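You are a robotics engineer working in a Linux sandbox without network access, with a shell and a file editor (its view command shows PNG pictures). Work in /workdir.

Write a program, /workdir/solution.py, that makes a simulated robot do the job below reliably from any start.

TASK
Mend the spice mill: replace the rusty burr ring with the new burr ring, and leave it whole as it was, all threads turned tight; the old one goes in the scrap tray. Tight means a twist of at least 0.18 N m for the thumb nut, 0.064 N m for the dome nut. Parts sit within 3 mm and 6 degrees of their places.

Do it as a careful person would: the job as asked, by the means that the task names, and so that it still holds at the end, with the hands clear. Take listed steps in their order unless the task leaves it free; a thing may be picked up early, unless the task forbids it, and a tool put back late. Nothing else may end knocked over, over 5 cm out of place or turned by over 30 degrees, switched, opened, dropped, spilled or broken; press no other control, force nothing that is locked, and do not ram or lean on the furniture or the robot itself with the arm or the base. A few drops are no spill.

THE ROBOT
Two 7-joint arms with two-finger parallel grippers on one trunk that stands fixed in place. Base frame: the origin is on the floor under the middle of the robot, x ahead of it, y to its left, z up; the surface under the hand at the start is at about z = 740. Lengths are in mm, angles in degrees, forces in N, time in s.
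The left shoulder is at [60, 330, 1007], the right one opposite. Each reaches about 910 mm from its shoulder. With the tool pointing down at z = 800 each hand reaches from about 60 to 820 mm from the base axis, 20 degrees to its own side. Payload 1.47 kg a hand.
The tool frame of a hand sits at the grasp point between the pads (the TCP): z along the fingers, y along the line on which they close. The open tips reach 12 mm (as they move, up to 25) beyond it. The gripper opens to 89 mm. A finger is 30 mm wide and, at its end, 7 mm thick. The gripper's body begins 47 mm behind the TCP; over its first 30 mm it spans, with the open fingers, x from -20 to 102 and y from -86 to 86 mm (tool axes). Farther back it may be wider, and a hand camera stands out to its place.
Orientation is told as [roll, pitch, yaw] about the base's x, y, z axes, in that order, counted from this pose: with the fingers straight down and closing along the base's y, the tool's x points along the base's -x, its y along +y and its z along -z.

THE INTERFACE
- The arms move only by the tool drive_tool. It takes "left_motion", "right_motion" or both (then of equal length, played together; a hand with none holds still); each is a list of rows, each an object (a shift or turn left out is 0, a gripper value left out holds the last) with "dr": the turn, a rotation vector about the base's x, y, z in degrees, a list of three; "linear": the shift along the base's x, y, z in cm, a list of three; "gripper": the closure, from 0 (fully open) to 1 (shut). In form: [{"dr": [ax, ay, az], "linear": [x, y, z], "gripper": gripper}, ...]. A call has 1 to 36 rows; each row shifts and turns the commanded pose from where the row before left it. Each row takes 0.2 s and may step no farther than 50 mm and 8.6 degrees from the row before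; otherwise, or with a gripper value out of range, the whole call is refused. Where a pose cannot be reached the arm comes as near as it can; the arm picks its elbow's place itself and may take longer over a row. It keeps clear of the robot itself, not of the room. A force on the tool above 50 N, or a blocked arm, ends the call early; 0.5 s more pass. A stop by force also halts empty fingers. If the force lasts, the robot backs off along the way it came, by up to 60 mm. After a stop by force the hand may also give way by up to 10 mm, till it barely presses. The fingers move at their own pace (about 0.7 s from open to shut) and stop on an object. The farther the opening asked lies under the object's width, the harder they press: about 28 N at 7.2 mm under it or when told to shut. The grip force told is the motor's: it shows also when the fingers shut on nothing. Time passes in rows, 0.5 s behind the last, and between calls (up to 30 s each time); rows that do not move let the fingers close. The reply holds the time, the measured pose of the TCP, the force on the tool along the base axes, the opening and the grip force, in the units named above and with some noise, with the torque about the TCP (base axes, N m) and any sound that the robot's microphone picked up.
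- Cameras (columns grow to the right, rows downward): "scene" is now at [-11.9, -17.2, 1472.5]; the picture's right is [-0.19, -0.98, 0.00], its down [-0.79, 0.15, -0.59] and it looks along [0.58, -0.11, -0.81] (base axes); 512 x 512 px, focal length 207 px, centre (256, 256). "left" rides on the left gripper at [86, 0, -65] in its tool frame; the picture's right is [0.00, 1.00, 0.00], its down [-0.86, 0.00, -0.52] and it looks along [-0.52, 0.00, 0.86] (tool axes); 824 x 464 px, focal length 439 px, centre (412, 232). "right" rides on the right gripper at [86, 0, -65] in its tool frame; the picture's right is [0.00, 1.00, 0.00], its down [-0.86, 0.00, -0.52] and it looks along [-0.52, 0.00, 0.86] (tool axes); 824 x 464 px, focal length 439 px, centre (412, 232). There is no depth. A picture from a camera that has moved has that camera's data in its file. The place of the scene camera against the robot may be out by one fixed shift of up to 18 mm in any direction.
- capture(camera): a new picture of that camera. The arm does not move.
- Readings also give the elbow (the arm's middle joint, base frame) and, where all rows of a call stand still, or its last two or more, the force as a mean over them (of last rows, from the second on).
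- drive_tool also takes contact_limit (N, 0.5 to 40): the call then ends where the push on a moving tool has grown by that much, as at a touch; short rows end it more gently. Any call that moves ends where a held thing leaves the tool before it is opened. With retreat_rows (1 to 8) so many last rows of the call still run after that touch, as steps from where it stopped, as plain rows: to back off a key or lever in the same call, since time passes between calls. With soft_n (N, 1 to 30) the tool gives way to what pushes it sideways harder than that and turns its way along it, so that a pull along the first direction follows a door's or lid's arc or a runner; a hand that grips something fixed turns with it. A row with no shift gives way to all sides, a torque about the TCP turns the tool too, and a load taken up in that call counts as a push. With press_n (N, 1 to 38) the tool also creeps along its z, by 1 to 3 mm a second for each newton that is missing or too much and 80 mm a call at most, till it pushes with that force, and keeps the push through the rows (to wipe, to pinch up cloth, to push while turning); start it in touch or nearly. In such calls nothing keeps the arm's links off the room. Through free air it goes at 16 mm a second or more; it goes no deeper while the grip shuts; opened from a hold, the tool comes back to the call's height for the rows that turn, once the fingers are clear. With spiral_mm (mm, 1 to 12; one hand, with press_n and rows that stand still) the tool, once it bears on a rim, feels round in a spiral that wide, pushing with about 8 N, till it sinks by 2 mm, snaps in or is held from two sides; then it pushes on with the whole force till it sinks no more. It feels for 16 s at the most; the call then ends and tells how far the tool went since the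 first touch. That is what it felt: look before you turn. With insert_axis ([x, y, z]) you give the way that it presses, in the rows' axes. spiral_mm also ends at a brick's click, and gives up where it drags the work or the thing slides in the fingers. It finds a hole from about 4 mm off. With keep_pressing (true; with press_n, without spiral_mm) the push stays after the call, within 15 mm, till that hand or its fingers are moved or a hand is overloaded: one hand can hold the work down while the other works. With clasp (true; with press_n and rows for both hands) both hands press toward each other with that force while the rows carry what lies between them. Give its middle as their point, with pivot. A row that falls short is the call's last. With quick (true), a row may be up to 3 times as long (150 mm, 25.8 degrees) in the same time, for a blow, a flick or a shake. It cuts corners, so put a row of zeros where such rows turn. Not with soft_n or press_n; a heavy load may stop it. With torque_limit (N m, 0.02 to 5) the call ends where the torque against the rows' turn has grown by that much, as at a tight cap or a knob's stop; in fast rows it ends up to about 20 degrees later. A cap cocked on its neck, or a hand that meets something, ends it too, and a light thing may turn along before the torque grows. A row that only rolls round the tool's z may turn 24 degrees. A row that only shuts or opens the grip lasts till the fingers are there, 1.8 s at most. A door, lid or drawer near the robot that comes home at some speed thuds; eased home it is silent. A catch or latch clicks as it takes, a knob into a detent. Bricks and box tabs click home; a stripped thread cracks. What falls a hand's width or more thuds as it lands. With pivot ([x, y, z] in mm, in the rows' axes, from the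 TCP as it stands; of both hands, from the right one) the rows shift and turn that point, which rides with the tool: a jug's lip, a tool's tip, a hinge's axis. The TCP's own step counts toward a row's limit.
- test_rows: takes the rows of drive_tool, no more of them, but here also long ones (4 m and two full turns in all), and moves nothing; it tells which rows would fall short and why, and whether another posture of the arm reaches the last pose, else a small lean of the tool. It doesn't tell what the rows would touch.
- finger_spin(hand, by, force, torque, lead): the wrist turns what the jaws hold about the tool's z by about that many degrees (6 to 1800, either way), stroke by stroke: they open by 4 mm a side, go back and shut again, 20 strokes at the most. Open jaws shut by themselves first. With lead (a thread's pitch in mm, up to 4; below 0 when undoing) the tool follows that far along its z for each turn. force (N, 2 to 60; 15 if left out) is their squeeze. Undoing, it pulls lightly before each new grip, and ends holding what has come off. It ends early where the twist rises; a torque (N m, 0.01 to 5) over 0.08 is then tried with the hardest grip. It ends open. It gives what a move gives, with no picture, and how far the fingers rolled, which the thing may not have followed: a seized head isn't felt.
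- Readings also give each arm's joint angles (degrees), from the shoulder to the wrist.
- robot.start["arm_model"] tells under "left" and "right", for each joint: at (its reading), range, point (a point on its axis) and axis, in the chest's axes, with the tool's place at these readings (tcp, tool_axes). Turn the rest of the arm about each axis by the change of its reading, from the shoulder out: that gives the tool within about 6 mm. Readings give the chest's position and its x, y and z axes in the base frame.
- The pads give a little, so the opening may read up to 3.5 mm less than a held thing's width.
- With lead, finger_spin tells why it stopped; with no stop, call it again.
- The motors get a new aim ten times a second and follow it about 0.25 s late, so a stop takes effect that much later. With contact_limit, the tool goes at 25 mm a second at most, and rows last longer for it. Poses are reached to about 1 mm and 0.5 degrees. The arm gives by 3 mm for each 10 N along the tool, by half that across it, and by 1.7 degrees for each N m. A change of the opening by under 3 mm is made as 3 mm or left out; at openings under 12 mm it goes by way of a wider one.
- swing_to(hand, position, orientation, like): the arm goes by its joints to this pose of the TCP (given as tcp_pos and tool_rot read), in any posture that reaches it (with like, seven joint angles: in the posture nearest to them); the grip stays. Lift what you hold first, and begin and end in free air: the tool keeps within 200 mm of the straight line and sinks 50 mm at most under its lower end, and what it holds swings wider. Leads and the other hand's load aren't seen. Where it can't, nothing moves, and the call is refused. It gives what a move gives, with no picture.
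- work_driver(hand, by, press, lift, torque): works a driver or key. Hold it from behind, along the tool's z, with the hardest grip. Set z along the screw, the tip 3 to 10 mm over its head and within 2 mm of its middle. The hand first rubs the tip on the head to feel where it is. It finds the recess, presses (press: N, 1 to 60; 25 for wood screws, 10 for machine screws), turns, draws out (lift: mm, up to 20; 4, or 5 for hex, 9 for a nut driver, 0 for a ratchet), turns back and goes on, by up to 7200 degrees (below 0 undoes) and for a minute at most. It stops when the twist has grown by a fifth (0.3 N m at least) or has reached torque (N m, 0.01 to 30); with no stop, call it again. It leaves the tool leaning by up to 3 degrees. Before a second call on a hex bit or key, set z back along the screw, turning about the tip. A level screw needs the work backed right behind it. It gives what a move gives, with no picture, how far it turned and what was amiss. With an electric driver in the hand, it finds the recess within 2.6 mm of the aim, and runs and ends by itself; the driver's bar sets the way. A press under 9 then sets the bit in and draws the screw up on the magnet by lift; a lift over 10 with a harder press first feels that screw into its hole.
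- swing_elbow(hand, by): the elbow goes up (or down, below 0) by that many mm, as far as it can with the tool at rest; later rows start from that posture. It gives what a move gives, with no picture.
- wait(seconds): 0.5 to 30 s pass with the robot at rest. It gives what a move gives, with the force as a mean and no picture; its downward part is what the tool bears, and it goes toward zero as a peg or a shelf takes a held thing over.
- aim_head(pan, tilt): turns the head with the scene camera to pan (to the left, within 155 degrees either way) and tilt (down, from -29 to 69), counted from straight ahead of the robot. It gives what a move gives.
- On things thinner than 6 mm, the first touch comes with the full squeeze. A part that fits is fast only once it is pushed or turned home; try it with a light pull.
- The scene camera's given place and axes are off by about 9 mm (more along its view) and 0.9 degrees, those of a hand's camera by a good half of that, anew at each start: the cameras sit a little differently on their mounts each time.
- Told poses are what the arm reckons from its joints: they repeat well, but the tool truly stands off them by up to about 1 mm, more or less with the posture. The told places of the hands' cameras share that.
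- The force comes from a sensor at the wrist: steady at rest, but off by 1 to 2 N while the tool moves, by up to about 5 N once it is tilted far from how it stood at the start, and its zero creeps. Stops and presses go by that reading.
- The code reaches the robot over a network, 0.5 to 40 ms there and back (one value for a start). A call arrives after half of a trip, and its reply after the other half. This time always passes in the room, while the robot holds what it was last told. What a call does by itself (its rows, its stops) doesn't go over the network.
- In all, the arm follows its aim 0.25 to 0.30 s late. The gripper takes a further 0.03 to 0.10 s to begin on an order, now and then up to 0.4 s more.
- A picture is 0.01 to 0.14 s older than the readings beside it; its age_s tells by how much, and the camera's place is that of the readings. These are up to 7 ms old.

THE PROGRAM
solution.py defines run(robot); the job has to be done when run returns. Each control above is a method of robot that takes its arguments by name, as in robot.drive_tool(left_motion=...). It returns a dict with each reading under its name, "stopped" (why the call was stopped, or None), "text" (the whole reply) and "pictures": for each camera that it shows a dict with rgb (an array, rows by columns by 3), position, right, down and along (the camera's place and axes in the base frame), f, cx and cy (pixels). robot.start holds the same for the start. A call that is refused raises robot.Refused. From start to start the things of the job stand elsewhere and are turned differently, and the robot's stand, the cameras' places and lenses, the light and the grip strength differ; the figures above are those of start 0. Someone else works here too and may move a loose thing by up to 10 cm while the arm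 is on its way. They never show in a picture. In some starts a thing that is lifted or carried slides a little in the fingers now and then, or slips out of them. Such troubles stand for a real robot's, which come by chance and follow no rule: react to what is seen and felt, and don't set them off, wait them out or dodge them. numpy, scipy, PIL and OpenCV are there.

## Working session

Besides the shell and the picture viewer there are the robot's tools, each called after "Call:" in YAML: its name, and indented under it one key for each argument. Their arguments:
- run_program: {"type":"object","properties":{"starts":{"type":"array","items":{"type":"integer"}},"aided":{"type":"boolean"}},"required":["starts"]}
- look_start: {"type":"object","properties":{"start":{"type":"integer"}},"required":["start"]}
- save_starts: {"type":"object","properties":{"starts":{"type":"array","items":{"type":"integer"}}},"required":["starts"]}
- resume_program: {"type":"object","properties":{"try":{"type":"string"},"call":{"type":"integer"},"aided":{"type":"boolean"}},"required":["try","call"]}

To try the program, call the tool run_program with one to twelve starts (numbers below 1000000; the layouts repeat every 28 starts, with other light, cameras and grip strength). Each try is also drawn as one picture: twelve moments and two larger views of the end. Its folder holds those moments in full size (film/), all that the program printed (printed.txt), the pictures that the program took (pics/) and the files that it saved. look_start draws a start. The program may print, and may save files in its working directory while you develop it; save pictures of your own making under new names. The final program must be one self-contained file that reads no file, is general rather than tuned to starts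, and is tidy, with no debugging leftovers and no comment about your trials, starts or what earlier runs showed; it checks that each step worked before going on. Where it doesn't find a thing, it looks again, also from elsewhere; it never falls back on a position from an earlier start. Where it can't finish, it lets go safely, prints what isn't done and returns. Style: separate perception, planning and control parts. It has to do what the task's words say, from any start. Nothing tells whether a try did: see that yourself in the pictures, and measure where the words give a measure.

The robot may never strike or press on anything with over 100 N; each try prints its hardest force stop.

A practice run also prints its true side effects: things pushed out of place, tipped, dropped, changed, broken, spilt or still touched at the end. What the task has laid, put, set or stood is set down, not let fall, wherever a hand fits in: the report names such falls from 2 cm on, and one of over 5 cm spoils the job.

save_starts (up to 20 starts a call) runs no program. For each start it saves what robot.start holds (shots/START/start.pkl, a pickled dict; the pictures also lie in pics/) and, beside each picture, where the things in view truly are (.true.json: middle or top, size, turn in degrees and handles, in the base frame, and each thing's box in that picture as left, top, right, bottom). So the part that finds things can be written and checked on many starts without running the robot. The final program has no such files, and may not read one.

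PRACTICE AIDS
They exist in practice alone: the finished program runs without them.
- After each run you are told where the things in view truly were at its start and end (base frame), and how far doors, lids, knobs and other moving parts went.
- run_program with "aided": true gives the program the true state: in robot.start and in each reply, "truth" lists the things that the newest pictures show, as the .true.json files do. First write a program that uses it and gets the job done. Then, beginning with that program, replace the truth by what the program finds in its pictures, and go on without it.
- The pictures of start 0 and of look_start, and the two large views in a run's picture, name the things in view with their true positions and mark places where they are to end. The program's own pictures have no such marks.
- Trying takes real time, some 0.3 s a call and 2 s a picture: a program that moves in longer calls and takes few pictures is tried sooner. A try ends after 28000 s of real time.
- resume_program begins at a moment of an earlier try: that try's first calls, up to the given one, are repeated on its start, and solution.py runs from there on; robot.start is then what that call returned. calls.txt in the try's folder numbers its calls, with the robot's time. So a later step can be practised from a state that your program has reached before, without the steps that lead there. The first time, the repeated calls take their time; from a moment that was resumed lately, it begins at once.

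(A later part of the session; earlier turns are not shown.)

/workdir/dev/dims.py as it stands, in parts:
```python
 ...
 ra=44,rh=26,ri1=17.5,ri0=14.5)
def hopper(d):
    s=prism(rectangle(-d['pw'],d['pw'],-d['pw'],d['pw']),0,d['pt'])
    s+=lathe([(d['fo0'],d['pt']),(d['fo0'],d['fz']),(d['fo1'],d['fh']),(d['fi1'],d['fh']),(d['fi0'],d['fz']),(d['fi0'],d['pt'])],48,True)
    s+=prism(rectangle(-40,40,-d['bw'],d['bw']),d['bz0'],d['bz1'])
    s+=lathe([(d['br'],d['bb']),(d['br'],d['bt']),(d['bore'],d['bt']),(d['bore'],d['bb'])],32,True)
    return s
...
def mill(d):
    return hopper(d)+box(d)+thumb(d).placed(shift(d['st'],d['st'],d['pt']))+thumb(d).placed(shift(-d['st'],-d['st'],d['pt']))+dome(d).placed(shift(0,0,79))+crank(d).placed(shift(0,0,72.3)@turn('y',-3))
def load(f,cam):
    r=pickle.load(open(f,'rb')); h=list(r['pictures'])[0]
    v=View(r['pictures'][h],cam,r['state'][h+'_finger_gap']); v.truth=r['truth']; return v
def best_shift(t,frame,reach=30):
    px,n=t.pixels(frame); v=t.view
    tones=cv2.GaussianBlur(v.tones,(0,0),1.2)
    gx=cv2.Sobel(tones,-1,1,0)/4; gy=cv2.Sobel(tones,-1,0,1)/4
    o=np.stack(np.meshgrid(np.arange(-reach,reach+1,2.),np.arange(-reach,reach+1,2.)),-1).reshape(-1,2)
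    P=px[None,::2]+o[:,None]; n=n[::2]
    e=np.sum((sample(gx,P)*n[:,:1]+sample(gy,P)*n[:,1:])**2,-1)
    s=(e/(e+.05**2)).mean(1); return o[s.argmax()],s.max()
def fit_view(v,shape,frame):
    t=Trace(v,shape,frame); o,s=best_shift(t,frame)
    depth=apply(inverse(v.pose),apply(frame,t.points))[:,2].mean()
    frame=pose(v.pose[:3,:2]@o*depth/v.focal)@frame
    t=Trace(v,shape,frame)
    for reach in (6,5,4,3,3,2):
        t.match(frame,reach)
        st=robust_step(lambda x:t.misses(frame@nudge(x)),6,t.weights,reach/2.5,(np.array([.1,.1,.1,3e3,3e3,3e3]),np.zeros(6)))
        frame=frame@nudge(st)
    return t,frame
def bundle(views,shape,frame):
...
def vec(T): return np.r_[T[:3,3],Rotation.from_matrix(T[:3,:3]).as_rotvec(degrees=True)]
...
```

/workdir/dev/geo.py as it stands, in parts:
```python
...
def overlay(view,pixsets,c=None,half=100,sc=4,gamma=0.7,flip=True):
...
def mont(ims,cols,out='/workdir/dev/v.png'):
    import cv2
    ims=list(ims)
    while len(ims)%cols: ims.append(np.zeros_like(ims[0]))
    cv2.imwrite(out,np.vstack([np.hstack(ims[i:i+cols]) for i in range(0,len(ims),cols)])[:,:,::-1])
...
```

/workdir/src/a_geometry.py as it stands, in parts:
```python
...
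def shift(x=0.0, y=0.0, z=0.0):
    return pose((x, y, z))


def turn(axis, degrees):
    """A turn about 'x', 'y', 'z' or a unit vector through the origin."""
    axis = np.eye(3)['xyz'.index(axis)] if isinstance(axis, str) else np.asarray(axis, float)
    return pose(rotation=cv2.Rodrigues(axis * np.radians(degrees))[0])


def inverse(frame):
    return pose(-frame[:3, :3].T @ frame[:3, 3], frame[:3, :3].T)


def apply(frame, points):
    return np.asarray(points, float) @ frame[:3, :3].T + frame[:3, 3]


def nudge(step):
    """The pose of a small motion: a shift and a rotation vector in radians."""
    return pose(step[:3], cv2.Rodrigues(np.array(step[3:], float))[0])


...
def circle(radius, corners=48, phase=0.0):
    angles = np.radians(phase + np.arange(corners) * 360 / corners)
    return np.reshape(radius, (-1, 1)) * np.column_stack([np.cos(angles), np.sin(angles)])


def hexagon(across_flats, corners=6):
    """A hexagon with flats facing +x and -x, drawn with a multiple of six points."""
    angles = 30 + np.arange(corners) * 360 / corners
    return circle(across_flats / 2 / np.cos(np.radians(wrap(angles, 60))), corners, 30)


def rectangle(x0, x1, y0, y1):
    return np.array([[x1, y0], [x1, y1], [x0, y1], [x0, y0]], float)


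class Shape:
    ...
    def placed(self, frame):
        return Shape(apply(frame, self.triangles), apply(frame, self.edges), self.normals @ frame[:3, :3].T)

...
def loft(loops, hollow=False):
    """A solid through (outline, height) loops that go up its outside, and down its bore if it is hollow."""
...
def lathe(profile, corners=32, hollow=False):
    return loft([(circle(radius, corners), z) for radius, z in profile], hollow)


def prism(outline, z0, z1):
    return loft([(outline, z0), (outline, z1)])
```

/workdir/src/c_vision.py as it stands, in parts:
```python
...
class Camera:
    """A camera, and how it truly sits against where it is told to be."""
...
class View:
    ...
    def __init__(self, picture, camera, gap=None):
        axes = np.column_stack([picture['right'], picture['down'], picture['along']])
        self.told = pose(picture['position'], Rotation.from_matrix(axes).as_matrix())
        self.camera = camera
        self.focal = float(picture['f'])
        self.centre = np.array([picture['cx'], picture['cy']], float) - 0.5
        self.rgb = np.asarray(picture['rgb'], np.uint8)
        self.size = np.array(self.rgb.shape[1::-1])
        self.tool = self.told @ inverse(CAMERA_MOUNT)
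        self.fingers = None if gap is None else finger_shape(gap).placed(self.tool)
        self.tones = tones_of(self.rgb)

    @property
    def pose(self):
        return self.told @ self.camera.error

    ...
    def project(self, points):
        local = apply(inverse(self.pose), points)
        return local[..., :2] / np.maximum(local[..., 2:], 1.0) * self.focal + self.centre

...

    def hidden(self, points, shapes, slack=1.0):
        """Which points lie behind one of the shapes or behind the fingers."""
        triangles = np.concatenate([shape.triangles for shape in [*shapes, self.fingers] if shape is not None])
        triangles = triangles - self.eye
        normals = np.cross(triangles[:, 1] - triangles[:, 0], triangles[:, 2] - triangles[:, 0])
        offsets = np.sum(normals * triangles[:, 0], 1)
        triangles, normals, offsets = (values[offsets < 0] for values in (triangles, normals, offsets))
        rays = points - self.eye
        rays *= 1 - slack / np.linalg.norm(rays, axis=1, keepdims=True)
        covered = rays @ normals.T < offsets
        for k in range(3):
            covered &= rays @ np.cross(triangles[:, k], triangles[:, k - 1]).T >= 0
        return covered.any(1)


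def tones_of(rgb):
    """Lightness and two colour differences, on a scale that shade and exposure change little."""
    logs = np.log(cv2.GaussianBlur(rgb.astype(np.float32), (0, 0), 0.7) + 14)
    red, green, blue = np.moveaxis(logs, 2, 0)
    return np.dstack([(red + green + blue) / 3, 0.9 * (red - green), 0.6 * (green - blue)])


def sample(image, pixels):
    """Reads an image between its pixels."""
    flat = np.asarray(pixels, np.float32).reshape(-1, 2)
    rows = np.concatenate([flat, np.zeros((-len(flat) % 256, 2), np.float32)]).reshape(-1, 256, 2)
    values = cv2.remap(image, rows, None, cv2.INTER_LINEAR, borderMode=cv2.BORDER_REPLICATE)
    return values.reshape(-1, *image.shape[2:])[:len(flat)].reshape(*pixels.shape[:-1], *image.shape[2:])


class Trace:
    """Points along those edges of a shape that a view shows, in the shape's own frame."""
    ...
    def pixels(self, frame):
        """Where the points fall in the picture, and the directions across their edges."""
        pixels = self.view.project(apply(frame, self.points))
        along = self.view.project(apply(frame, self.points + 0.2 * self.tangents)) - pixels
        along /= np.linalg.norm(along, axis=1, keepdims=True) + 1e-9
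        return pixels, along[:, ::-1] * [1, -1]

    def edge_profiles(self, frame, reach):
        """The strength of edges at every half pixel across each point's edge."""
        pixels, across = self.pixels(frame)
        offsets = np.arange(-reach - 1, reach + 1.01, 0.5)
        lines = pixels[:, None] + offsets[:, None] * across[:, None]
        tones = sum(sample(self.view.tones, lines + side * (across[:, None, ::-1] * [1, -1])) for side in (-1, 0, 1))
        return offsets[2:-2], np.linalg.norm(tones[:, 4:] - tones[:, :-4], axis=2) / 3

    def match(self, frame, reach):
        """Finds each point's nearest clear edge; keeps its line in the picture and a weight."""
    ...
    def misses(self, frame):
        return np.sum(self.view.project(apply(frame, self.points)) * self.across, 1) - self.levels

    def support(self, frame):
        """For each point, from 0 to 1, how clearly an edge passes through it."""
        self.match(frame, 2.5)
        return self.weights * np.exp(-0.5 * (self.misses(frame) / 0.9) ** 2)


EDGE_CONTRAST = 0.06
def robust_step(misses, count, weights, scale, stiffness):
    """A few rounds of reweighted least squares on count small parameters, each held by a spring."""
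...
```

View /workdir/dev/v.png

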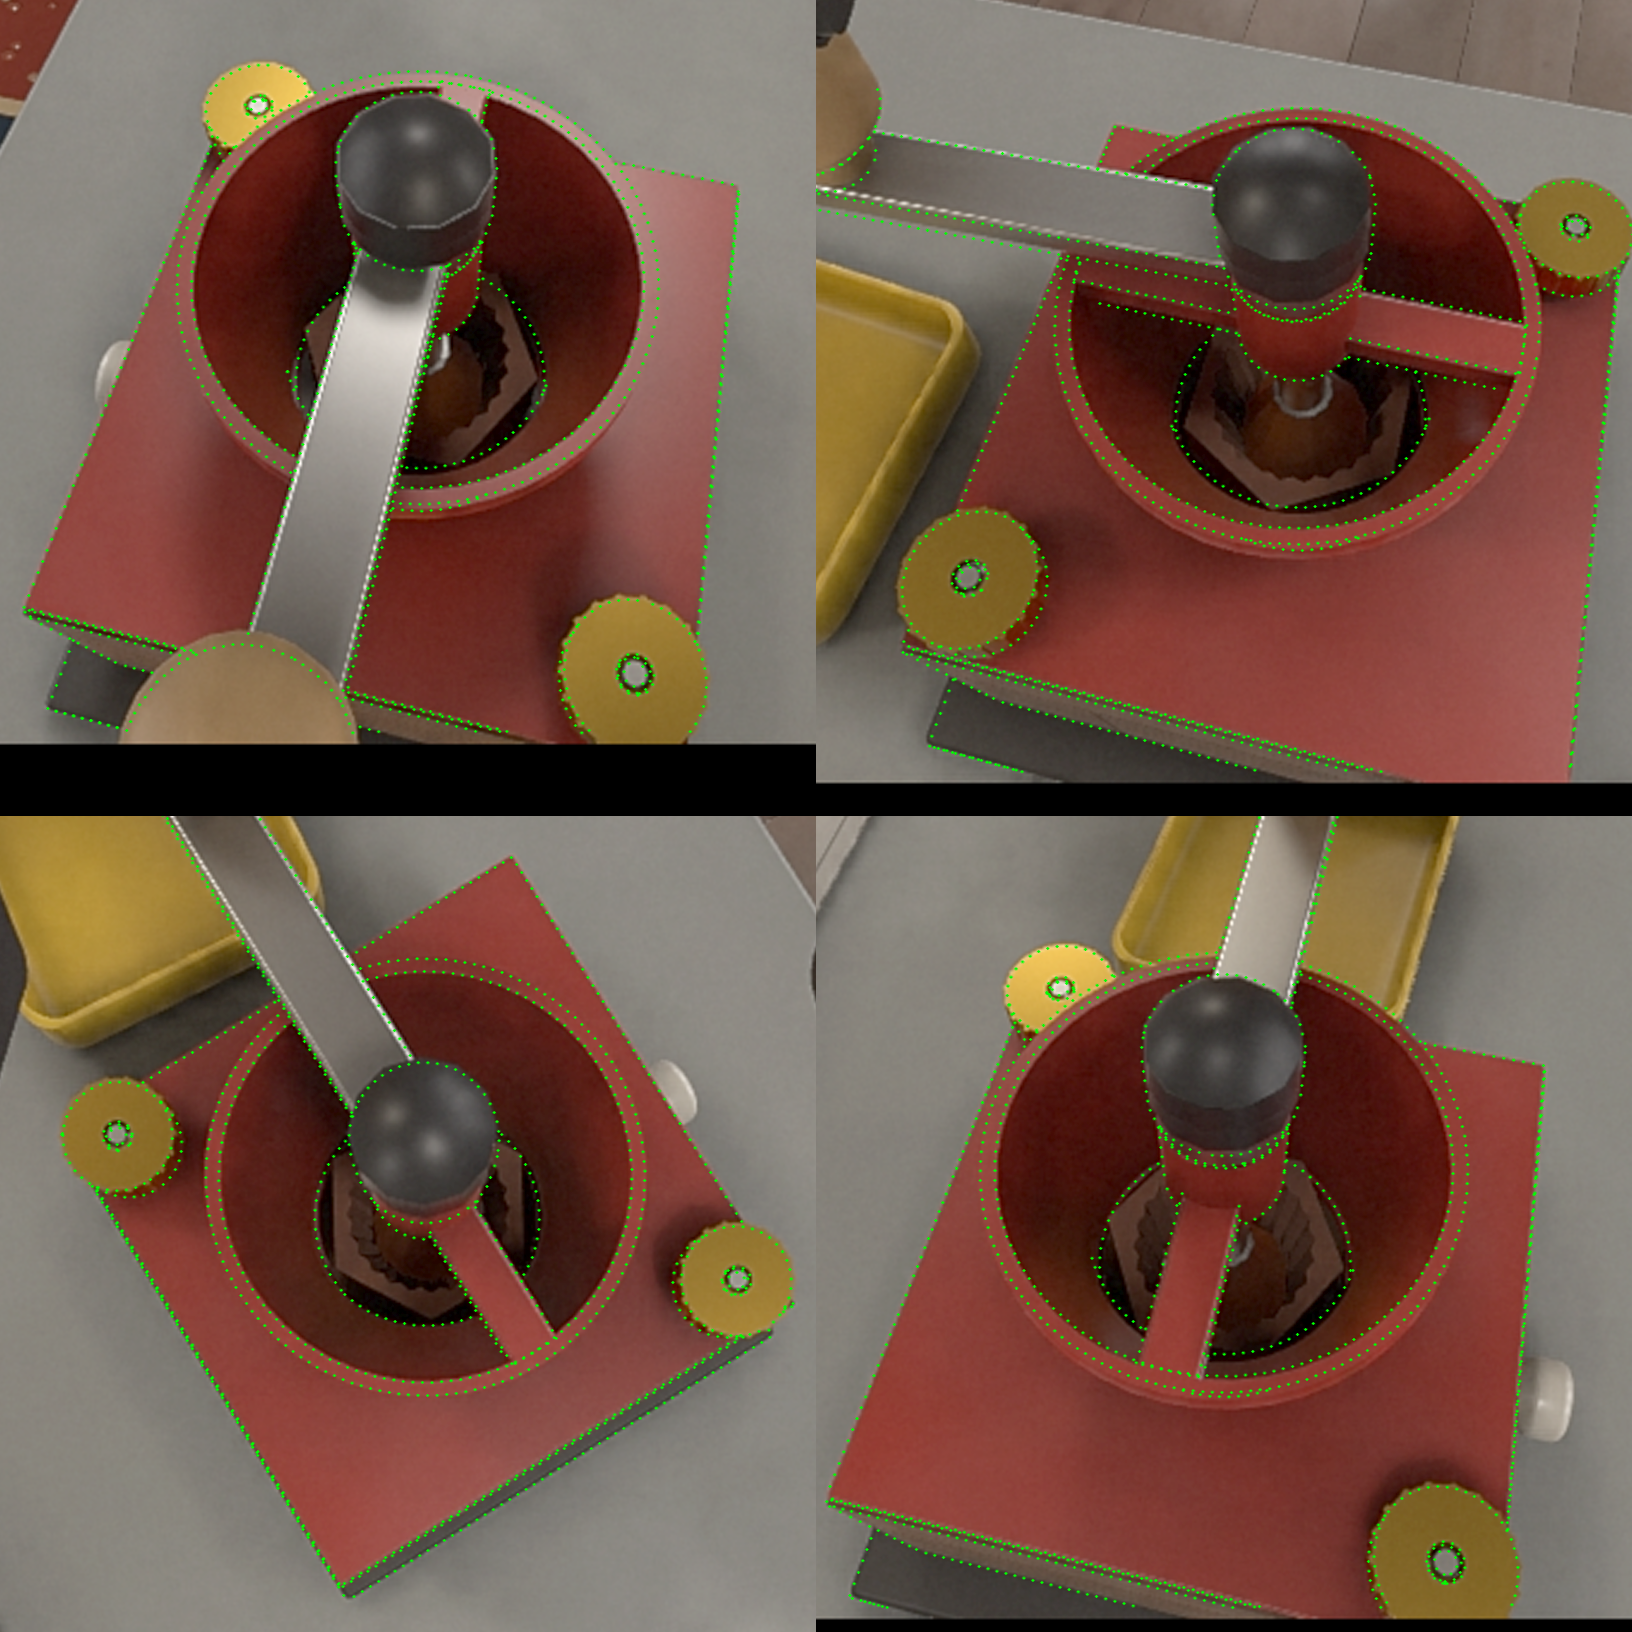

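```bash
cd /workdir/dev; cat > dimfit.py <<'E'
from dims import *
import dims
def bind(t,shape):
    # edge index and fraction of each trace point
    e=shape.edges; d=e[:,1]-e[:,0]; L=(d**2).sum(1)+1e-12
    f=np.clip(((t.points[:,None]-e[None,:,0])*d).sum(2)/L,0,1)
    r=np.linalg.norm(e[None,:,0]+f[...,None]*d-t.points[:,None],axis=2); t.ix=r.argmin(1); t.fr=f[np.arange(len(f)),t.ix]
def rebind(t,shape):
    e=shape.edges[t.ix]; t.points=e[:,0]+t.fr[:,None]*(e[:,1]-e[:,0])
def dimfit(items,d,keys,reaches=(4,3,3,2,2),free=1):
    # items: [view, builder, frame]
    d=dict(d)
    for reach in reaches:
        builders={it[1] for it in items}; S={b:b(d) for b in builders}; Sp={b:[b({**d,k:d[k]+.01}) for k in keys] for b in builders}
        H=np.eye(len(keys))*2.; gsum=np.zeros(len(keys)); info=np.zeros(len(keys))
        for it in items:
            v,b,F=it; t=Trace(v,S[b],F); bind(t,S[b])
            for r in (reach,reach):
                t.match(F,r); F=F@nudge(robust_step(lambda x:t.misses(F@nudge(x)),6,t.weights,r/2.5,(np.array([.1,.1,.1,3e3,3e3,3e3]),np.zeros(6))))
            it[2]=F; t.match(F,reach); m=t.misses(F); w=t.weights/(1+(m/(reach/2.5))**2)**2
            A=np.column_stack([(t.misses(F@nudge(1e-3*u))-m)/1e-3 for u in np.eye(6)])
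            B=[]
            for s in Sp[b]: rebind(t,s); B.append((t.misses(F)-m)/.01)
            B=np.column_stack(B); Aw=A*w[:,None]; Bw=B*w[:,None]; N=np.linalg.inv(Aw.T@A+np.diag([30,30,30,1e6,1e6,1e6]))
            H+=Bw.T@B-Bw.T@A@N@Aw.T@B; gsum+=Bw.T@m-Bw.T@A@N@Aw.T@m
        st=-np.linalg.solve(H,gsum)*1.3
        for k,s in zip(keys,st): d[k]+=s
    sd=np.sqrt(np.diag(np.linalg.inv(H)))
    print(', '.join('%s=%.2f(%.2f)'%(k,d[k],s) for k,s in zip(keys,sd)))
    return d
E
python3 - <<'E'
import re
s=open('dims.py').read()
s=s.replace("(d['fo1'],d['fh']),(d['fi1']","(d['fo1'],d['fl']),(d['fo1'],d['fh']),(d['fi1']").replace("D=dict(","D=dict(fl=54,kt0=3,").replace("bph=6","bph=10").replace("reach=30","reach=44")
s=s.replace("shift(0,0,72.3)@turn('y',-3)","shift(0,0,72.3)@turn('y',-d['kt0'])")
open('dims.py','w').write(s)
E
cat > f1.py <<'E'
from dimfit import *
S=mill(D); items=[]
for st in (1,4,16,17,22):
  for h in ('left','right'):
    cam=Camera(); vs=[load(f'/workdir/runs/014_start{st}/{h}{i}.pkl',cam) for i in range(7)]
    c=[t for v in vs for t in v.truth if t['name']=='hopper'][0]['centre']
    ts,F=bundle(vs,S,shift(c[0],c[1],822))
    if st in(1,22,4): items+=[[v,mill,F] for v in vs[1:]]
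cams={}
cam=Camera(); vs=[load(f,cam) for f in sorted(glob.glob('/workdir/runs/004_start0/*.pkl'))]
ts,F=bundle(vs,S,shift(555,-30,822)); print(vec(cam.error),vec(F),[round(t.support(F).mean(),2) for t in ts]); cams['left']=cam.error
camr=Camera(); vr=[load(f'/workdir/runs/006_start0/r{i}.pkl',camr) for i in range(6)]+[load('/workdir/runs/013_start0/r.pkl',camr)]
pickle.dump(cams,open('cams0.pkl','wb'))
d=dimfit(items,D,'fl fo1 fh fi1 fi0 bw bz0 br bb nz nr nh ni dr dz dh hub cw c0 c1 cl kx kr kn k0 k1 k2 kt kt0 bp bph ww st pt fo0 fz'.split(),(5,5,4,3,3,2,2))
pickle.dump(d,open('d.pkl','wb'))
mont([overlay(v,[np.array([[412,232.]])],half=230,sc=1.2) for v in vr],4)
E
python3 f1.py
```

```text
[ -1.45  18.44 -27.05  -1.96   1.59  -2.23] [556.24 -29.23 861.48  -0.42  -0.4    2.65] [np.float64(0.48), np.float64(0.46), np.float64(0.42), np.float64(0.4), np.float64(0.41), np.float64(0.32), np.float64(0.38)]
fl=56.03(0.08), fo1=42.97(0.01), fh=56.00(0.03), fi1=39.77(0.01), fi0=27.92(0.02), bw=5.02(0.02), bz0=50.58(0.06), br=10.87(0.03), bb=47.35(0.12), nz=5.80(0.14), nr=13.26(0.01), nh=14.48(0.05), ni=3.24(0.02), dr=11.87(0.02), dz=13.20(0.06), dh=15.12(0.36), hub=10.83(0.03), cw=7.19(0.01), c0=0.98(0.06), c1=5.77(0.05), cl=88.43(0.15), kx=79.97(0.03), kr=11.96(0.02), kn=5.79(0.05), k0=10.31(0.19), k1=18.16(0.10), k2=32.85(0.12), kt=39.32(0.14), kt0=2.46(0.05), bp=79.69(0.03), bph=7.95(0.17), ww=65.77(0.01), st=51.89(0.01), pt=3.27(0.04), fo0=30.61(0.05), fz=23.15(0.14)
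```

View /workdir/dev/v.png

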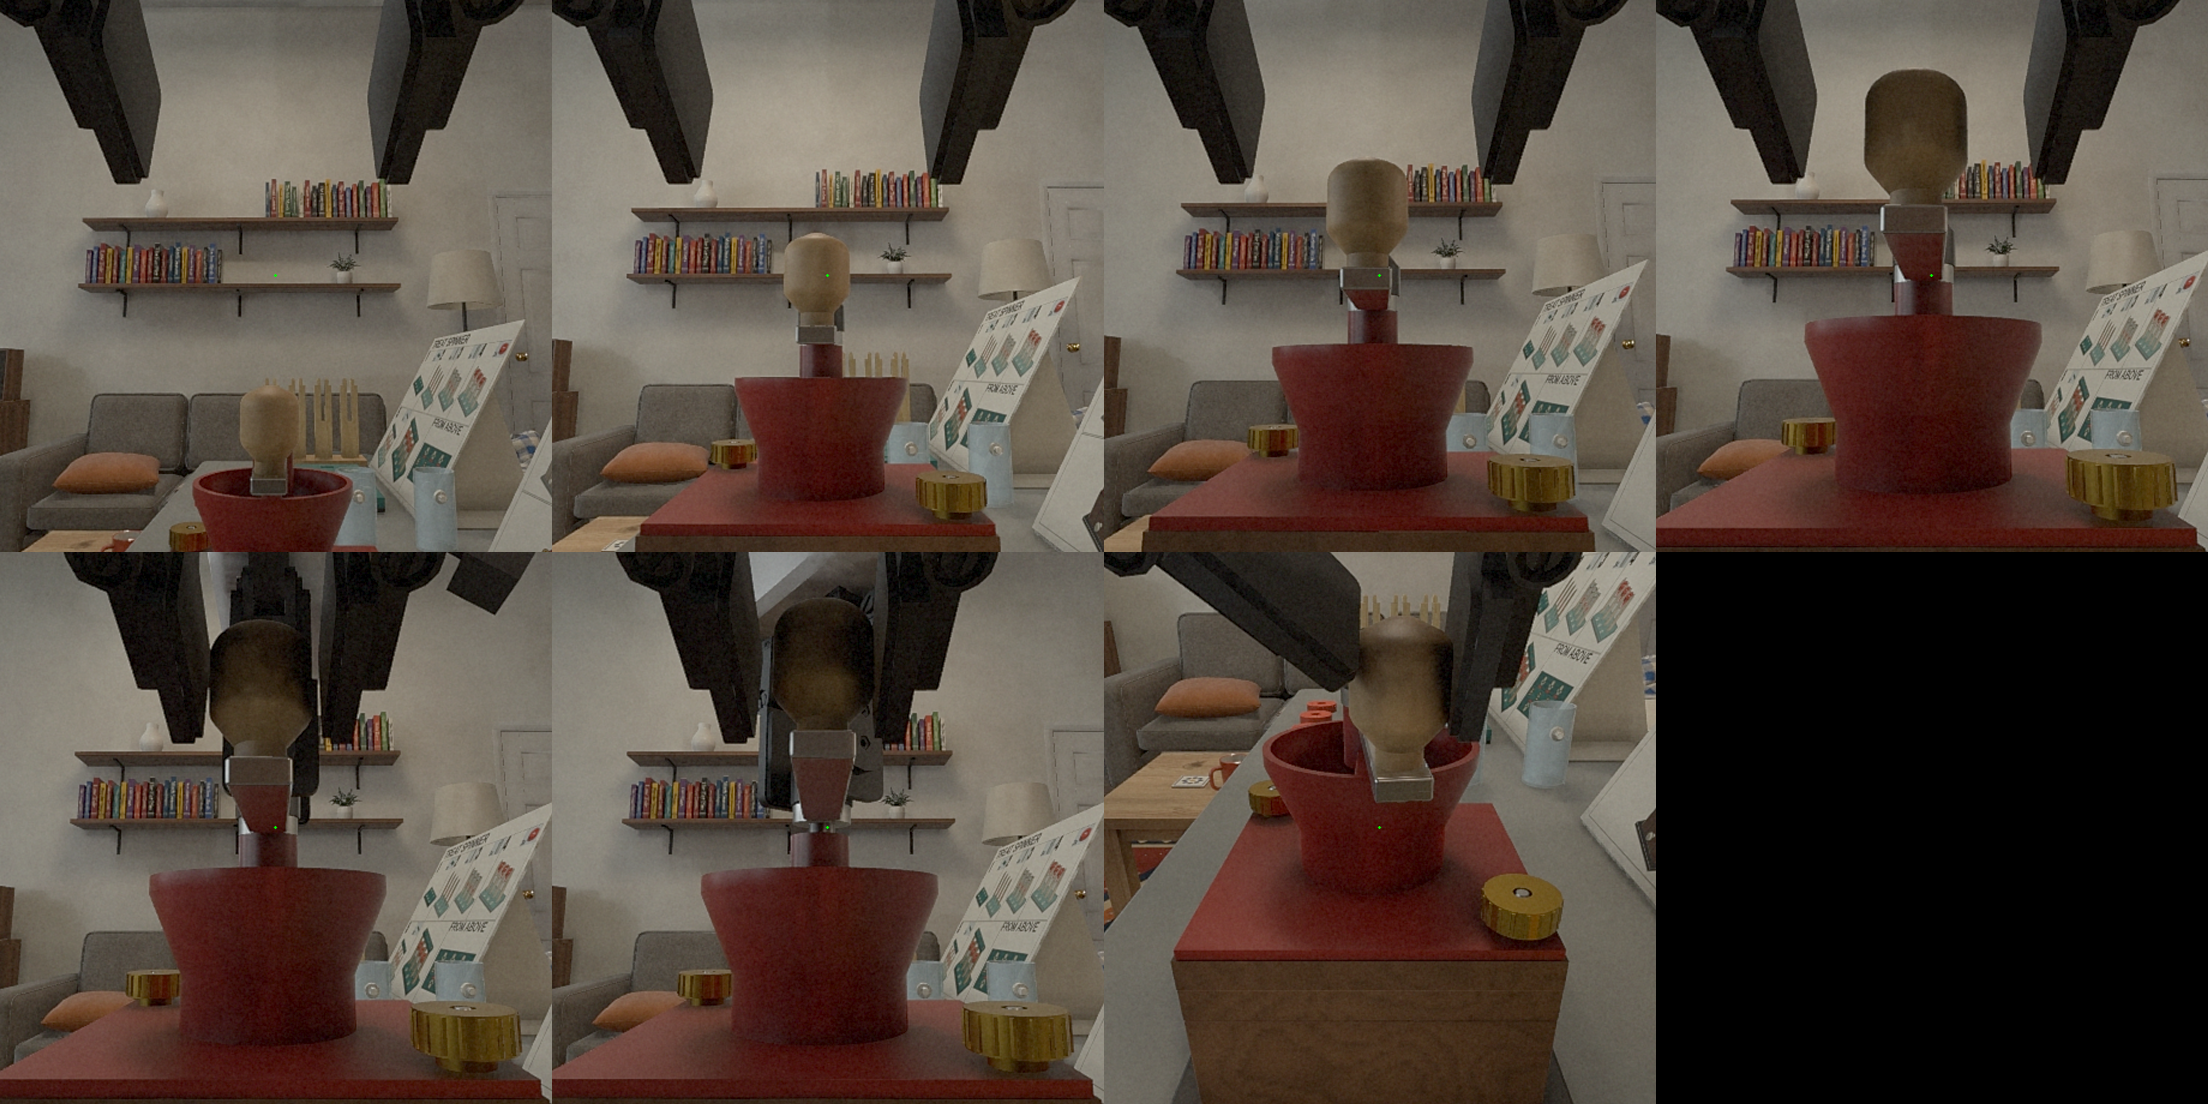

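```bash
cd /workdir/dev; cat > f2.py <<'E'
from dimfit import *
d=pickle.load(open('d.pkl','rb')); d.update(fl=51,fh=56,fo1=43,bz1=55.9,pt=4,nh=14,nz=4,dz=12,dh=20,nb=6,nr=13.2,kx=80,c0=.5,c1=6.5)
S=mill(d); items=[]
for st in (1,4,22):
  for h in ('left','right'):
    cam=Camera(); vs=[load(f'/workdir/runs/014_start{st}/{h}{i}.pkl',cam) for i in range(7)]
    c=[t for v in vs for t in v.truth if t['name']=='hopper'][0]['centre']
    ts,F=bundle(vs,S,shift(c[0],c[1],822))
    items+=[[v,mill,F] for v in vs[1::2]]
camr=Camera(); vr=[load(f'/workdir/runs/006_start0/r{i}.pkl',camr) for i in (1,2,3)]
side=[]
for v in vr:
    t,F=fit_view(v,S,shift(555,-30,822)); t,F=fit_view(v,S,F); print(vec(F),t.support(F).mean()); side.append([v,mill,F])
d=dimfit(items+side*3,d,'fl fo1 fh fi1 fi0 bw bz0 br bb nz nb nr nh ni dr dz hub cw c0 c1 cl kx kr kn k0 k1 k2 kt kt0 bp bph ww st pt fo0 fz'.split(),(4,4,3,3,2,2))
pickle.dump(d,open('d2.pkl','wb')); S=mill(d)
mont([overlay(v,[Trace(v,S,F).pixels(F)[0]],half=200,sc=2) for v,b,F in side[1:]],2)
E
python3 f2.py
```

```text
[552.99 -26.8  830.     0.4   -0.83   0.67] 0.45941326116080106
[554.75 -26.37 831.81   0.25   0.06  -0.06] 0.49715958887168654
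[555.87 -25.64 828.2    0.22  -0.83  -0.15] 0.47423835206310455
fl=49.87(0.10), fo1=43.05(0.01), fh=56.09(0.02), fi1=39.78(0.01), fi0=27.92(0.03), bw=5.22(0.02), bz0=51.18(0.10), br=10.95(0.03), bb=47.56(0.18), nz=4.01(0.04), nb=6.36(0.12), nr=13.24(0.02), nh=14.08(0.03), ni=3.23(0.03), dr=11.94(0.02), dz=11.99(0.14), hub=10.76(0.05), cw=7.18(0.01), c0=1.06(0.07), c1=5.83(0.07), cl=89.13(0.12), kx=80.02(0.04), kr=12.04(0.02), kn=5.77(0.06), k0=10.92(0.14), k1=18.44(0.11), k2=32.78(0.14), kt=39.50(0.11), kt0=2.61(0.05), bp=79.61(0.04), bph=7.67(0.25), ww=65.78(0.02), st=51.89(0.01), pt=3.84(0.02), fo0=30.45(0.04), fz=23.30(0.15)
```

View /workdir/dev/v.png

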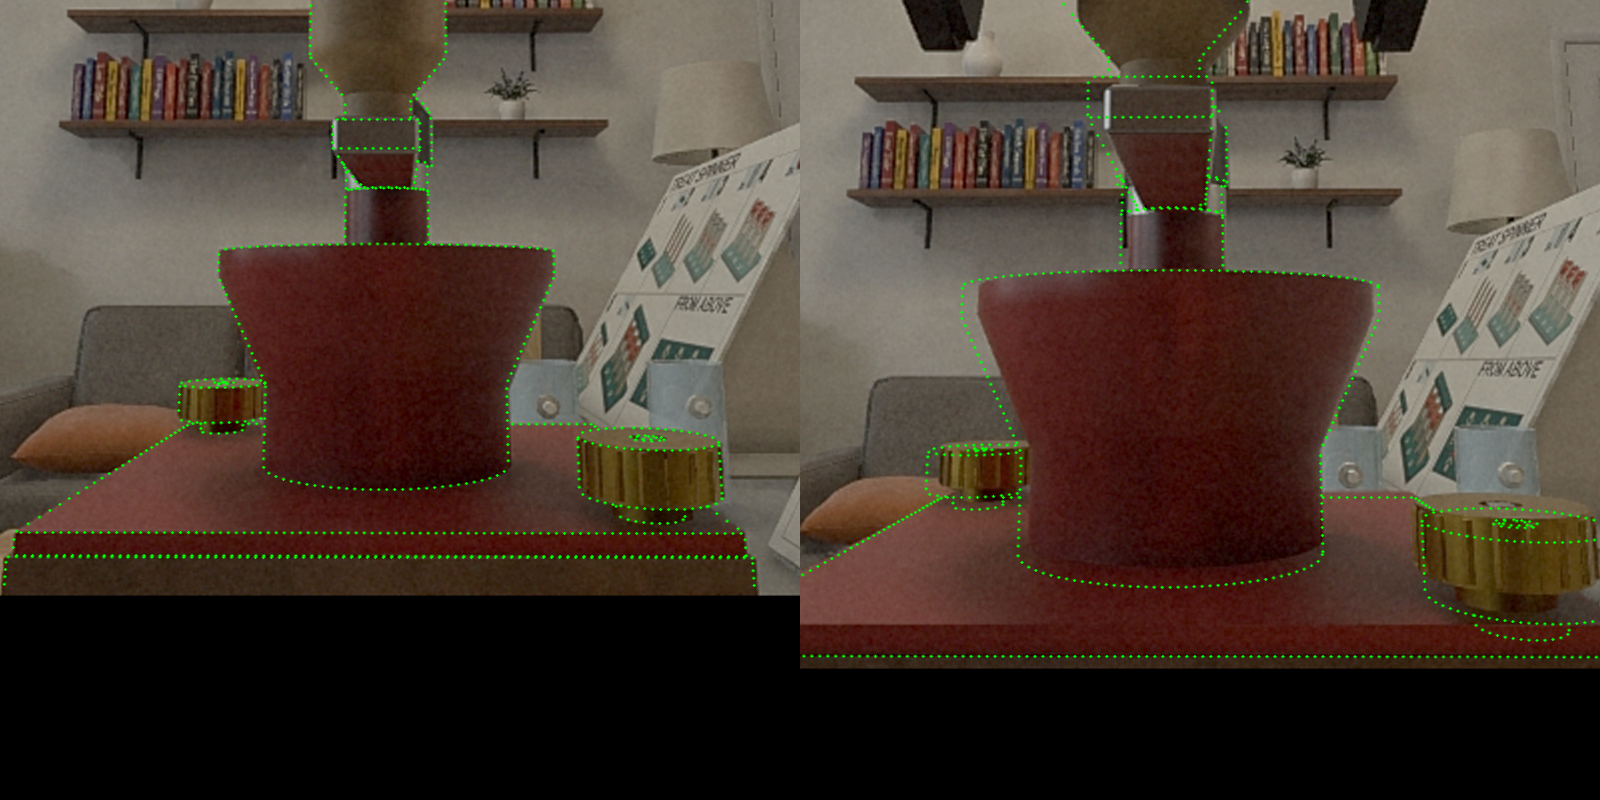

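```bash
cd /workdir/dev; cat > f3.py <<'E'
from dimfit import *
d=dict(D); d.update(fl=50,fh=56,fo1=43,bz1=55.9,bph=8,fo0=30.5,fz=23.5,fi0=28,fi1=39.8,bz0=51,cz=12,hz0=72,hz1=78,tip=90.5,tc=1.2,tcr=2,sy=0,sx=0,sz=0,ri1=17.7,ri0=14.5,rb=-12,rt=14,sc=1.2,scr=2,hr=4)
def ring(d): return loft([(hexagon(d['ra'],36),d['rb']),(hexagon(d['ra'],36),d['rt']),(circle(d['ri1'],36,30),d['rt']),(circle(d['ri0'],36,30),d['rb'])],True)
def spindle(d):
    c=lambda r:circle(r,24,30)
    return loft([(c(14.5),-12),(c(d['sp']),d['cz']),(c(d['sp']),d['hz0']),(hexagon(d['hx'],24),d['hz0']),(hexagon(d['hx'],24),d['hz1']),(c(d['tr']),d['hz1']),(c(d['tr']),d['tip']-d['tc']),(c(d['tcr']),d['tip'])]).placed(shift(d['sx'],d['sz'])@turn('z',d['sy']))
def box2(d):
    s=prism(rectangle(-d['bp'],d['bp'],-d['bp'],d['bp']),-82,-82+d['bph'])+prism(rectangle(-d['ww'],d['ww'],-d['ww'],d['ww']),-82+d['bph'],0)
    for k in (1,-1): s+=lathe([(d['sr'],0),(d['sr'],d['sh']-d['sc']),(d['scr'],d['sh'])],16).placed(shift(k*d['st'],k*d['st']))
    return s
def bare(d): return box2(d)+ring(d)+spindle(d)
def withhop(d):
    s=box2(d)+ring(d)+spindle(d)+hopper(d)
    return s
cam=Camera(); R='/workdir/runs/'
vs=[load(R+f'011_start0/r{y}.pkl',cam) for y in (0,90,180,270)]+[load(R+f'012_start0/{y}.pkl',cam) for y in ('b2','b5')]
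print([(t['name'],t['centre'],t['yaw'],t['tilt']) for t in vs[0].truth if 'spindle' in t['name']])
d['sy']=18
S=bare(d); ts,F=bundle(vs,S,shift(555,-30,822)); print(vec(cam.error),vec(F),[round(t.support(F).mean(),2) for t in ts])
pickle.dump({'left':cam.error},open('cams0.pkl','wb'))
d=dimfit([[v,bare,F] for v in vs[:4]],d,'ra rt ri1 sp cz hz0 hz1 hx tr tip tc tcr sx sz sy sr sh scr st'.split(),(4,3,3,2,2,2))
S=bare(d); ims=[]
for v in vs[:3]:
    t,G=fit_view(v,S,F); p=Trace(v,S,G,spacing=3).pixels(G)[0]
    ims.append(overlay(v,[p],c=v.project(apply(G,[0,0,80.])),half=45,sc=6)); ims.append(overlay(v,[p],c=v.project(apply(G,[0,0,14.])),half=67.5,sc=4))
mont(ims[::2]+ims[1::2],3)
E
python3 f3.py
```

```text
[('burr spindle', [556.0, -30.0, 861.0], -162.0, 0)]
[ 7.04  3.72 -4.17 -0.72 -0.86  2.89] [555.44 -29.28 828.99   1.19   0.03  -3.06] [np.float64(0.32), np.float64(0.31), np.float64(0.3), np.float64(0.28), np.float64(0.48), np.float64(0.46)]
ra=43.66(0.13), rt=14.19(0.21), ri1=17.68(0.08), sp=4.73(0.07), cz=11.86(0.71), hz0=71.91(0.22), hz1=77.54(0.21), hx=7.93(0.15), tr=2.85(0.07), tip=89.67(0.26), tc=1.01(0.42), tcr=2.09(0.15), sx=0.16(0.08), sz=-0.25(0.08), sy=17.85(0.67), sr=3.11(0.10), sh=17.16(0.35), scr=2.15(0.18), st=51.97(0.11)
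```

View /workdir/dev/v.png

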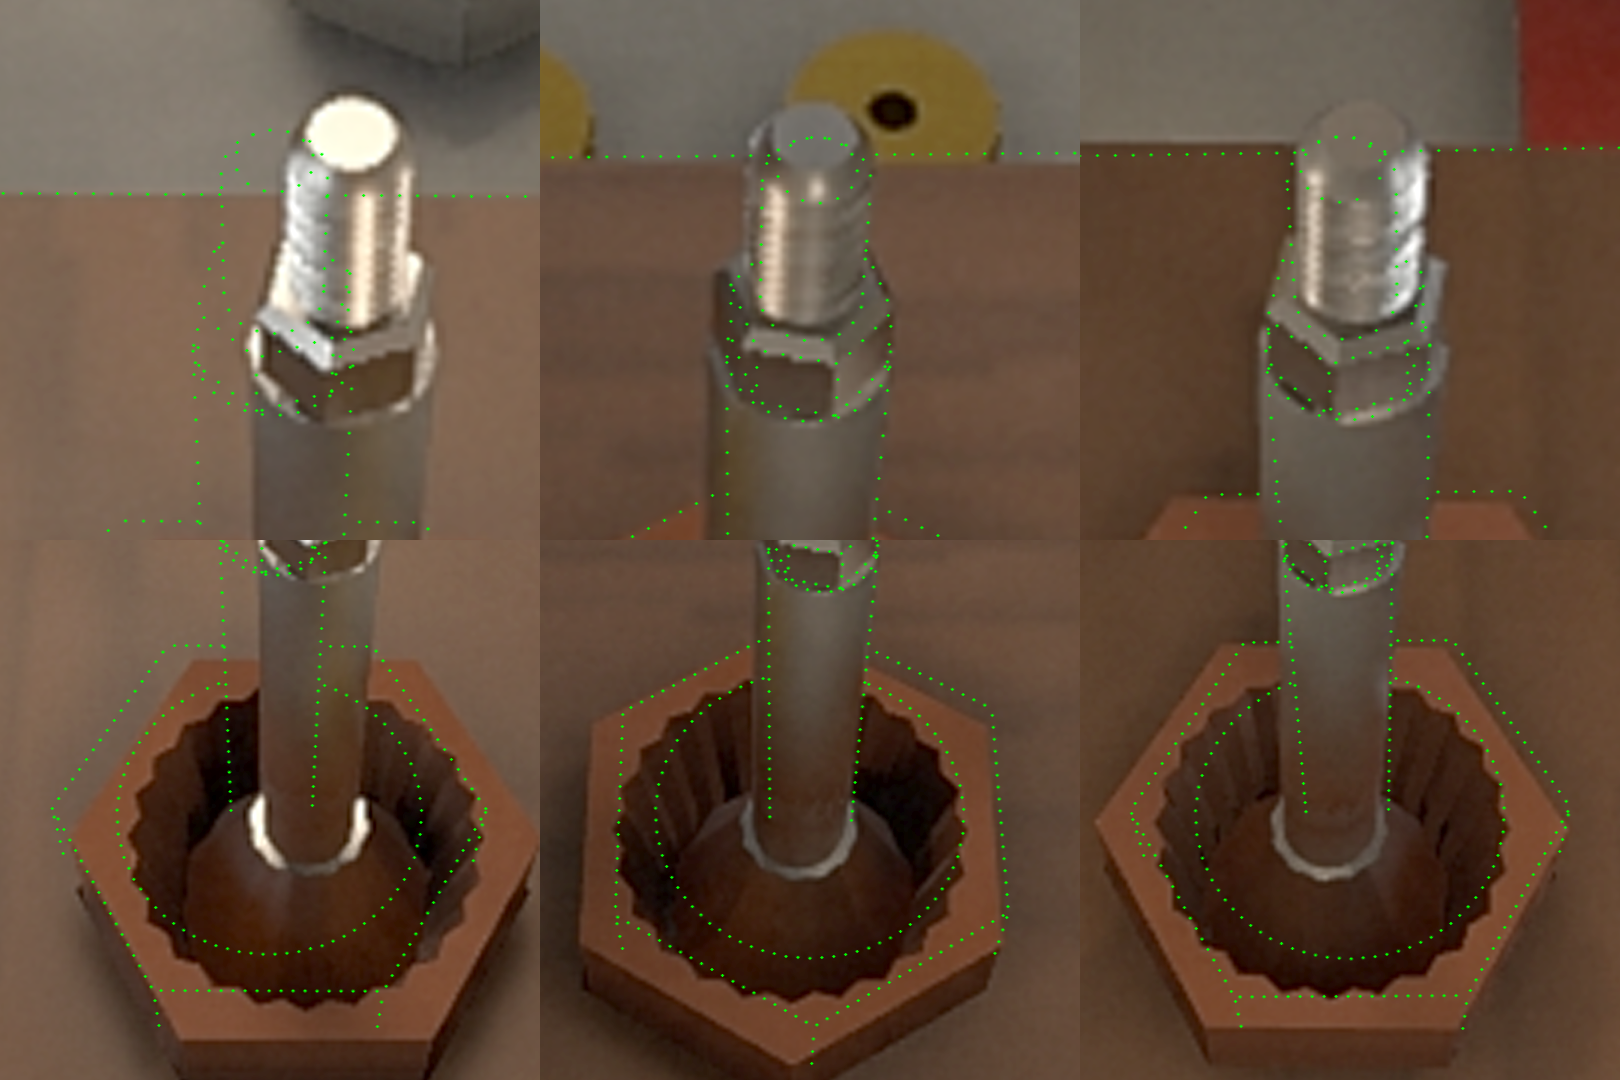

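```bash
cd /workdir; python3 - <<'E'
s=open('src/c_vision.py').read()
s=s.replace('''        self.tones = tones_of(self.rgb)
''','''        self.tones = tones_of(self.rgb)
        self.fields = {}
''')
s=s.replace('''    def hidden(self, points''','''    def edge_field(self, blur):
        """At each pixel, the direction of the edges near it as a vector of twice their angle."""
        if blur not in self.fields:
            dx, dy = (cv2.Sobel(self.tones, -1, *order) / 4 for order in ((1, 0), (0, 1)))
            xx, yy, xy = ((first * second).sum(2) for first, second in ((dx, dx), (dy, dy), (dx, dy)))
            field = np.dstack([xx - yy, 2 * xy]) / (xx + yy + (1.5 * EDGE_CONTRAST) ** 2)[..., None]
            self.fields[blur] = cv2.copyMakeBorder(cv2.GaussianBlur(field, (0, 0), blur)[1:-1, 1:-1],
                                                   1, 1, 1, 1, cv2.BORDER_CONSTANT)
        return self.fields[blur]

    def hidden(self, points''')
s=s.replace('''    def edge_profiles(''','''    def agreement(self, frame, shifts, blur, most=160):
        """For each shift of the frame, how well the picture's edges run along the points, summed over them."""
        stride = 1 + len(self) // most
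        _, across = self.pixels(frame)
        x, y = across[::stride].T
        pixels = self.view.project(apply(frame, self.points[::stride]) + shifts[:, None])
        field = sample(self.view.edge_field(blur), pixels)
        return stride * (field[..., 0] @ (x * x - y * y) + field[..., 1] @ (2 * x * y))

    def edge_profiles(''')
s+='''

def grid(*spans):
    """All combinations of steps; each span is (reach, step)."""
    axes = [np.arange(-round(reach / step), round(reach / step) + 1) * step for reach, step in spans]
    return np.stack(np.meshgrid(*axes, indexing='ij'), -1).reshape(-1, len(axes))
'''
open('src/c_vision.py','w').write(s)
s=open('dev/dims.py').read()
a=s.index('def best_shift'); b=s.index("    for reach in (6,5,4")
s=s[:a]+'''def fit_view(v,shape,frame):
    for spans,blur in ((((16,2),(16,2),(16,4)),3.),(((3,.75),(3,.75),(8,1.5)),1.2)):
        t=Trace(v,shape,frame); c=apply(inverse(v.pose),apply(frame,t.points)).mean(0)
        o=grid(*spans)@(v.pose[:3,:3]@np.column_stack([[1,0,0],[0,1,0],c/c[2]])).T
        frame=pose(o[t.agreement(frame,o,blur).argmax()])@frame
    t=Trace(v,shape,frame)
'''+s[b:].replace("(6,5,4,3,3,2)","(4,4,3,3,2)")
s=s.replace("D=dict(fl=54","D0=dict(fl=54").replace("def hopper(d)","D=dict(D0,fl=50,fh=56,fo1=43,bz1=55.9,bph=8,fo0=30.5,fz=23.5,fi0=28,fi1=39.8,bz0=51,nz=4,nb=6.3,nr=13.2,ni=3.25,dr=12,dz=12,cw=7.1,c0=.8,c1=6.2,cl=89,kx=80,kn=5.8,k0=11,k1=18.5,k2=33,kt=39.7,kt0=2.6)\ndef hopper(d)")
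open('dev/dims.py','w').write(s)
E
cd dev; python3 f3.py; python3 dims.py; python3 f3.py >/dev/null
```

```text
[('burr spindle', [556.0, -30.0, 861.0], -162.0, 0)]
[ 3.43  1.45 16.51 -0.72 -0.4  -0.43] [555.56 -28.85 822.17   0.15   0.34   0.16] [np.float64(0.72), np.float64(0.65), np.float64(0.69), np.float64(0.67), np.float64(0.61), np.float64(0.7)]
ra=44.19(0.06), rt=14.14(0.13), ri1=18.52(0.04), sp=5.07(0.04), cz=11.89(0.71), hz0=72.42(0.16), hz1=77.35(0.14), hx=8.36(0.08), tr=2.99(0.06), tip=90.49(0.15), tc=2.22(0.40), tcr=2.08(0.07), sx=0.52(0.05), sz=-0.22(0.05), sy=18.08(0.60), sr=2.91(0.06), sh=17.81(0.23), scr=2.26(0.09), st=52.08(0.06)
2976
1 left cam [-1.78  4.16 -4.2  -0.08 -0.1   0.09] mill [ 1.35  0.57  0.33  0.06 -0.09 -0.21] [0.76 0.78 0.76 0.77 0.75 0.75 0.78] 1.2
1 right cam [-2.92 -5.59  0.88  0.37 -0.1  -0.51] mill [-0.13  0.26  0.78  0.08 -0.1   0.11] [0.75 0.77 0.73 0.75 0.74 0.76 0.77] 1.3
4 left cam [ 3.16  3.57 -3.12 -0.48 -0.4  -0.58] mill [ 0.67 -0.68 -0.02 -0.34 -0.05  0.3 ] [0.62 0.65 0.72 0.68 0.58 0.63 0.7 ] 1.2
4 right cam [ 2.74  1.63 -6.17  0.21  0.85 -0.59] mill [-0.61 -1.12 -0.6  -0.31 -0.01  0.38] [0.76 0.74 0.74 0.74 0.71 0.77 0.75] 1.2
16 left cam [ 2.92  2.51 10.06 -0.42  0.18 -0.09] mill [-0.81 -0.13 -0.62 -0.1   0.03 -0.36] [0.8  0.79 0.77 0.79 0.74 0.77 0.79] 1.2
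16 right cam [ 1.39 -1.7   6.79 -0.21  0.29  0.04] mill [-0.41  0.56 -1.16 -0.03  0.06 -0.07] [0.7  0.59 0.67 0.69 0.7  0.59 0.6 ] 1.0
17 left cam [ 2.92 -3.4   3.6  -0.03 -0.46  0.83] mill [ 0.83  0.18  0.08 -0.01 -0.08 -0.5 ] [0.67 0.74 0.8  0.75 0.76 0.74 0.75] 1.2
17 right cam [-4.86  3.84  2.18 -0.55  0.46  0.01] mill [-0.15 -0.2  -0.   -0.05 -0.12  0.03] [0.77 0.79 0.79 0.77 0.76 0.76 0.75] 1.1
22 left cam [ 1.31  2.49  4.3  -0.08 -0.18  0.14] mill [-0.13  0.38  0.06 -0.11 -0.08 -0.16] [0.79 0.57 0.82 0.82 0.78 0.78 0.79] 1.2
22 right cam [-0.45 -2.36 -2.19  0.22 -0.15  0.18] mill [ 0.4   0.07  0.36 -0.01 -0.03  0.23] [0.67 0.69 0.67 0.67 0.65 0.69 0.61] 1.2
26 left cam [  1.54   5.19 -10.24   0.06   0.05  -0.07] mill [ 0.19 -0.16 -0.29 -0.02  0.12 -0.05] [0.75 0.67 0.74 0.76 0.74 0.75 0.73] 1.2
26 right cam [ 0.58  6.04 -1.08 -0.24  0.38  0.43] mill [-0.51 -0.2  -0.95 -0.09 -0.08  0.24] [0.62 0.66 0.7  0.73 0.7  0.68 0.65] 1.1
```

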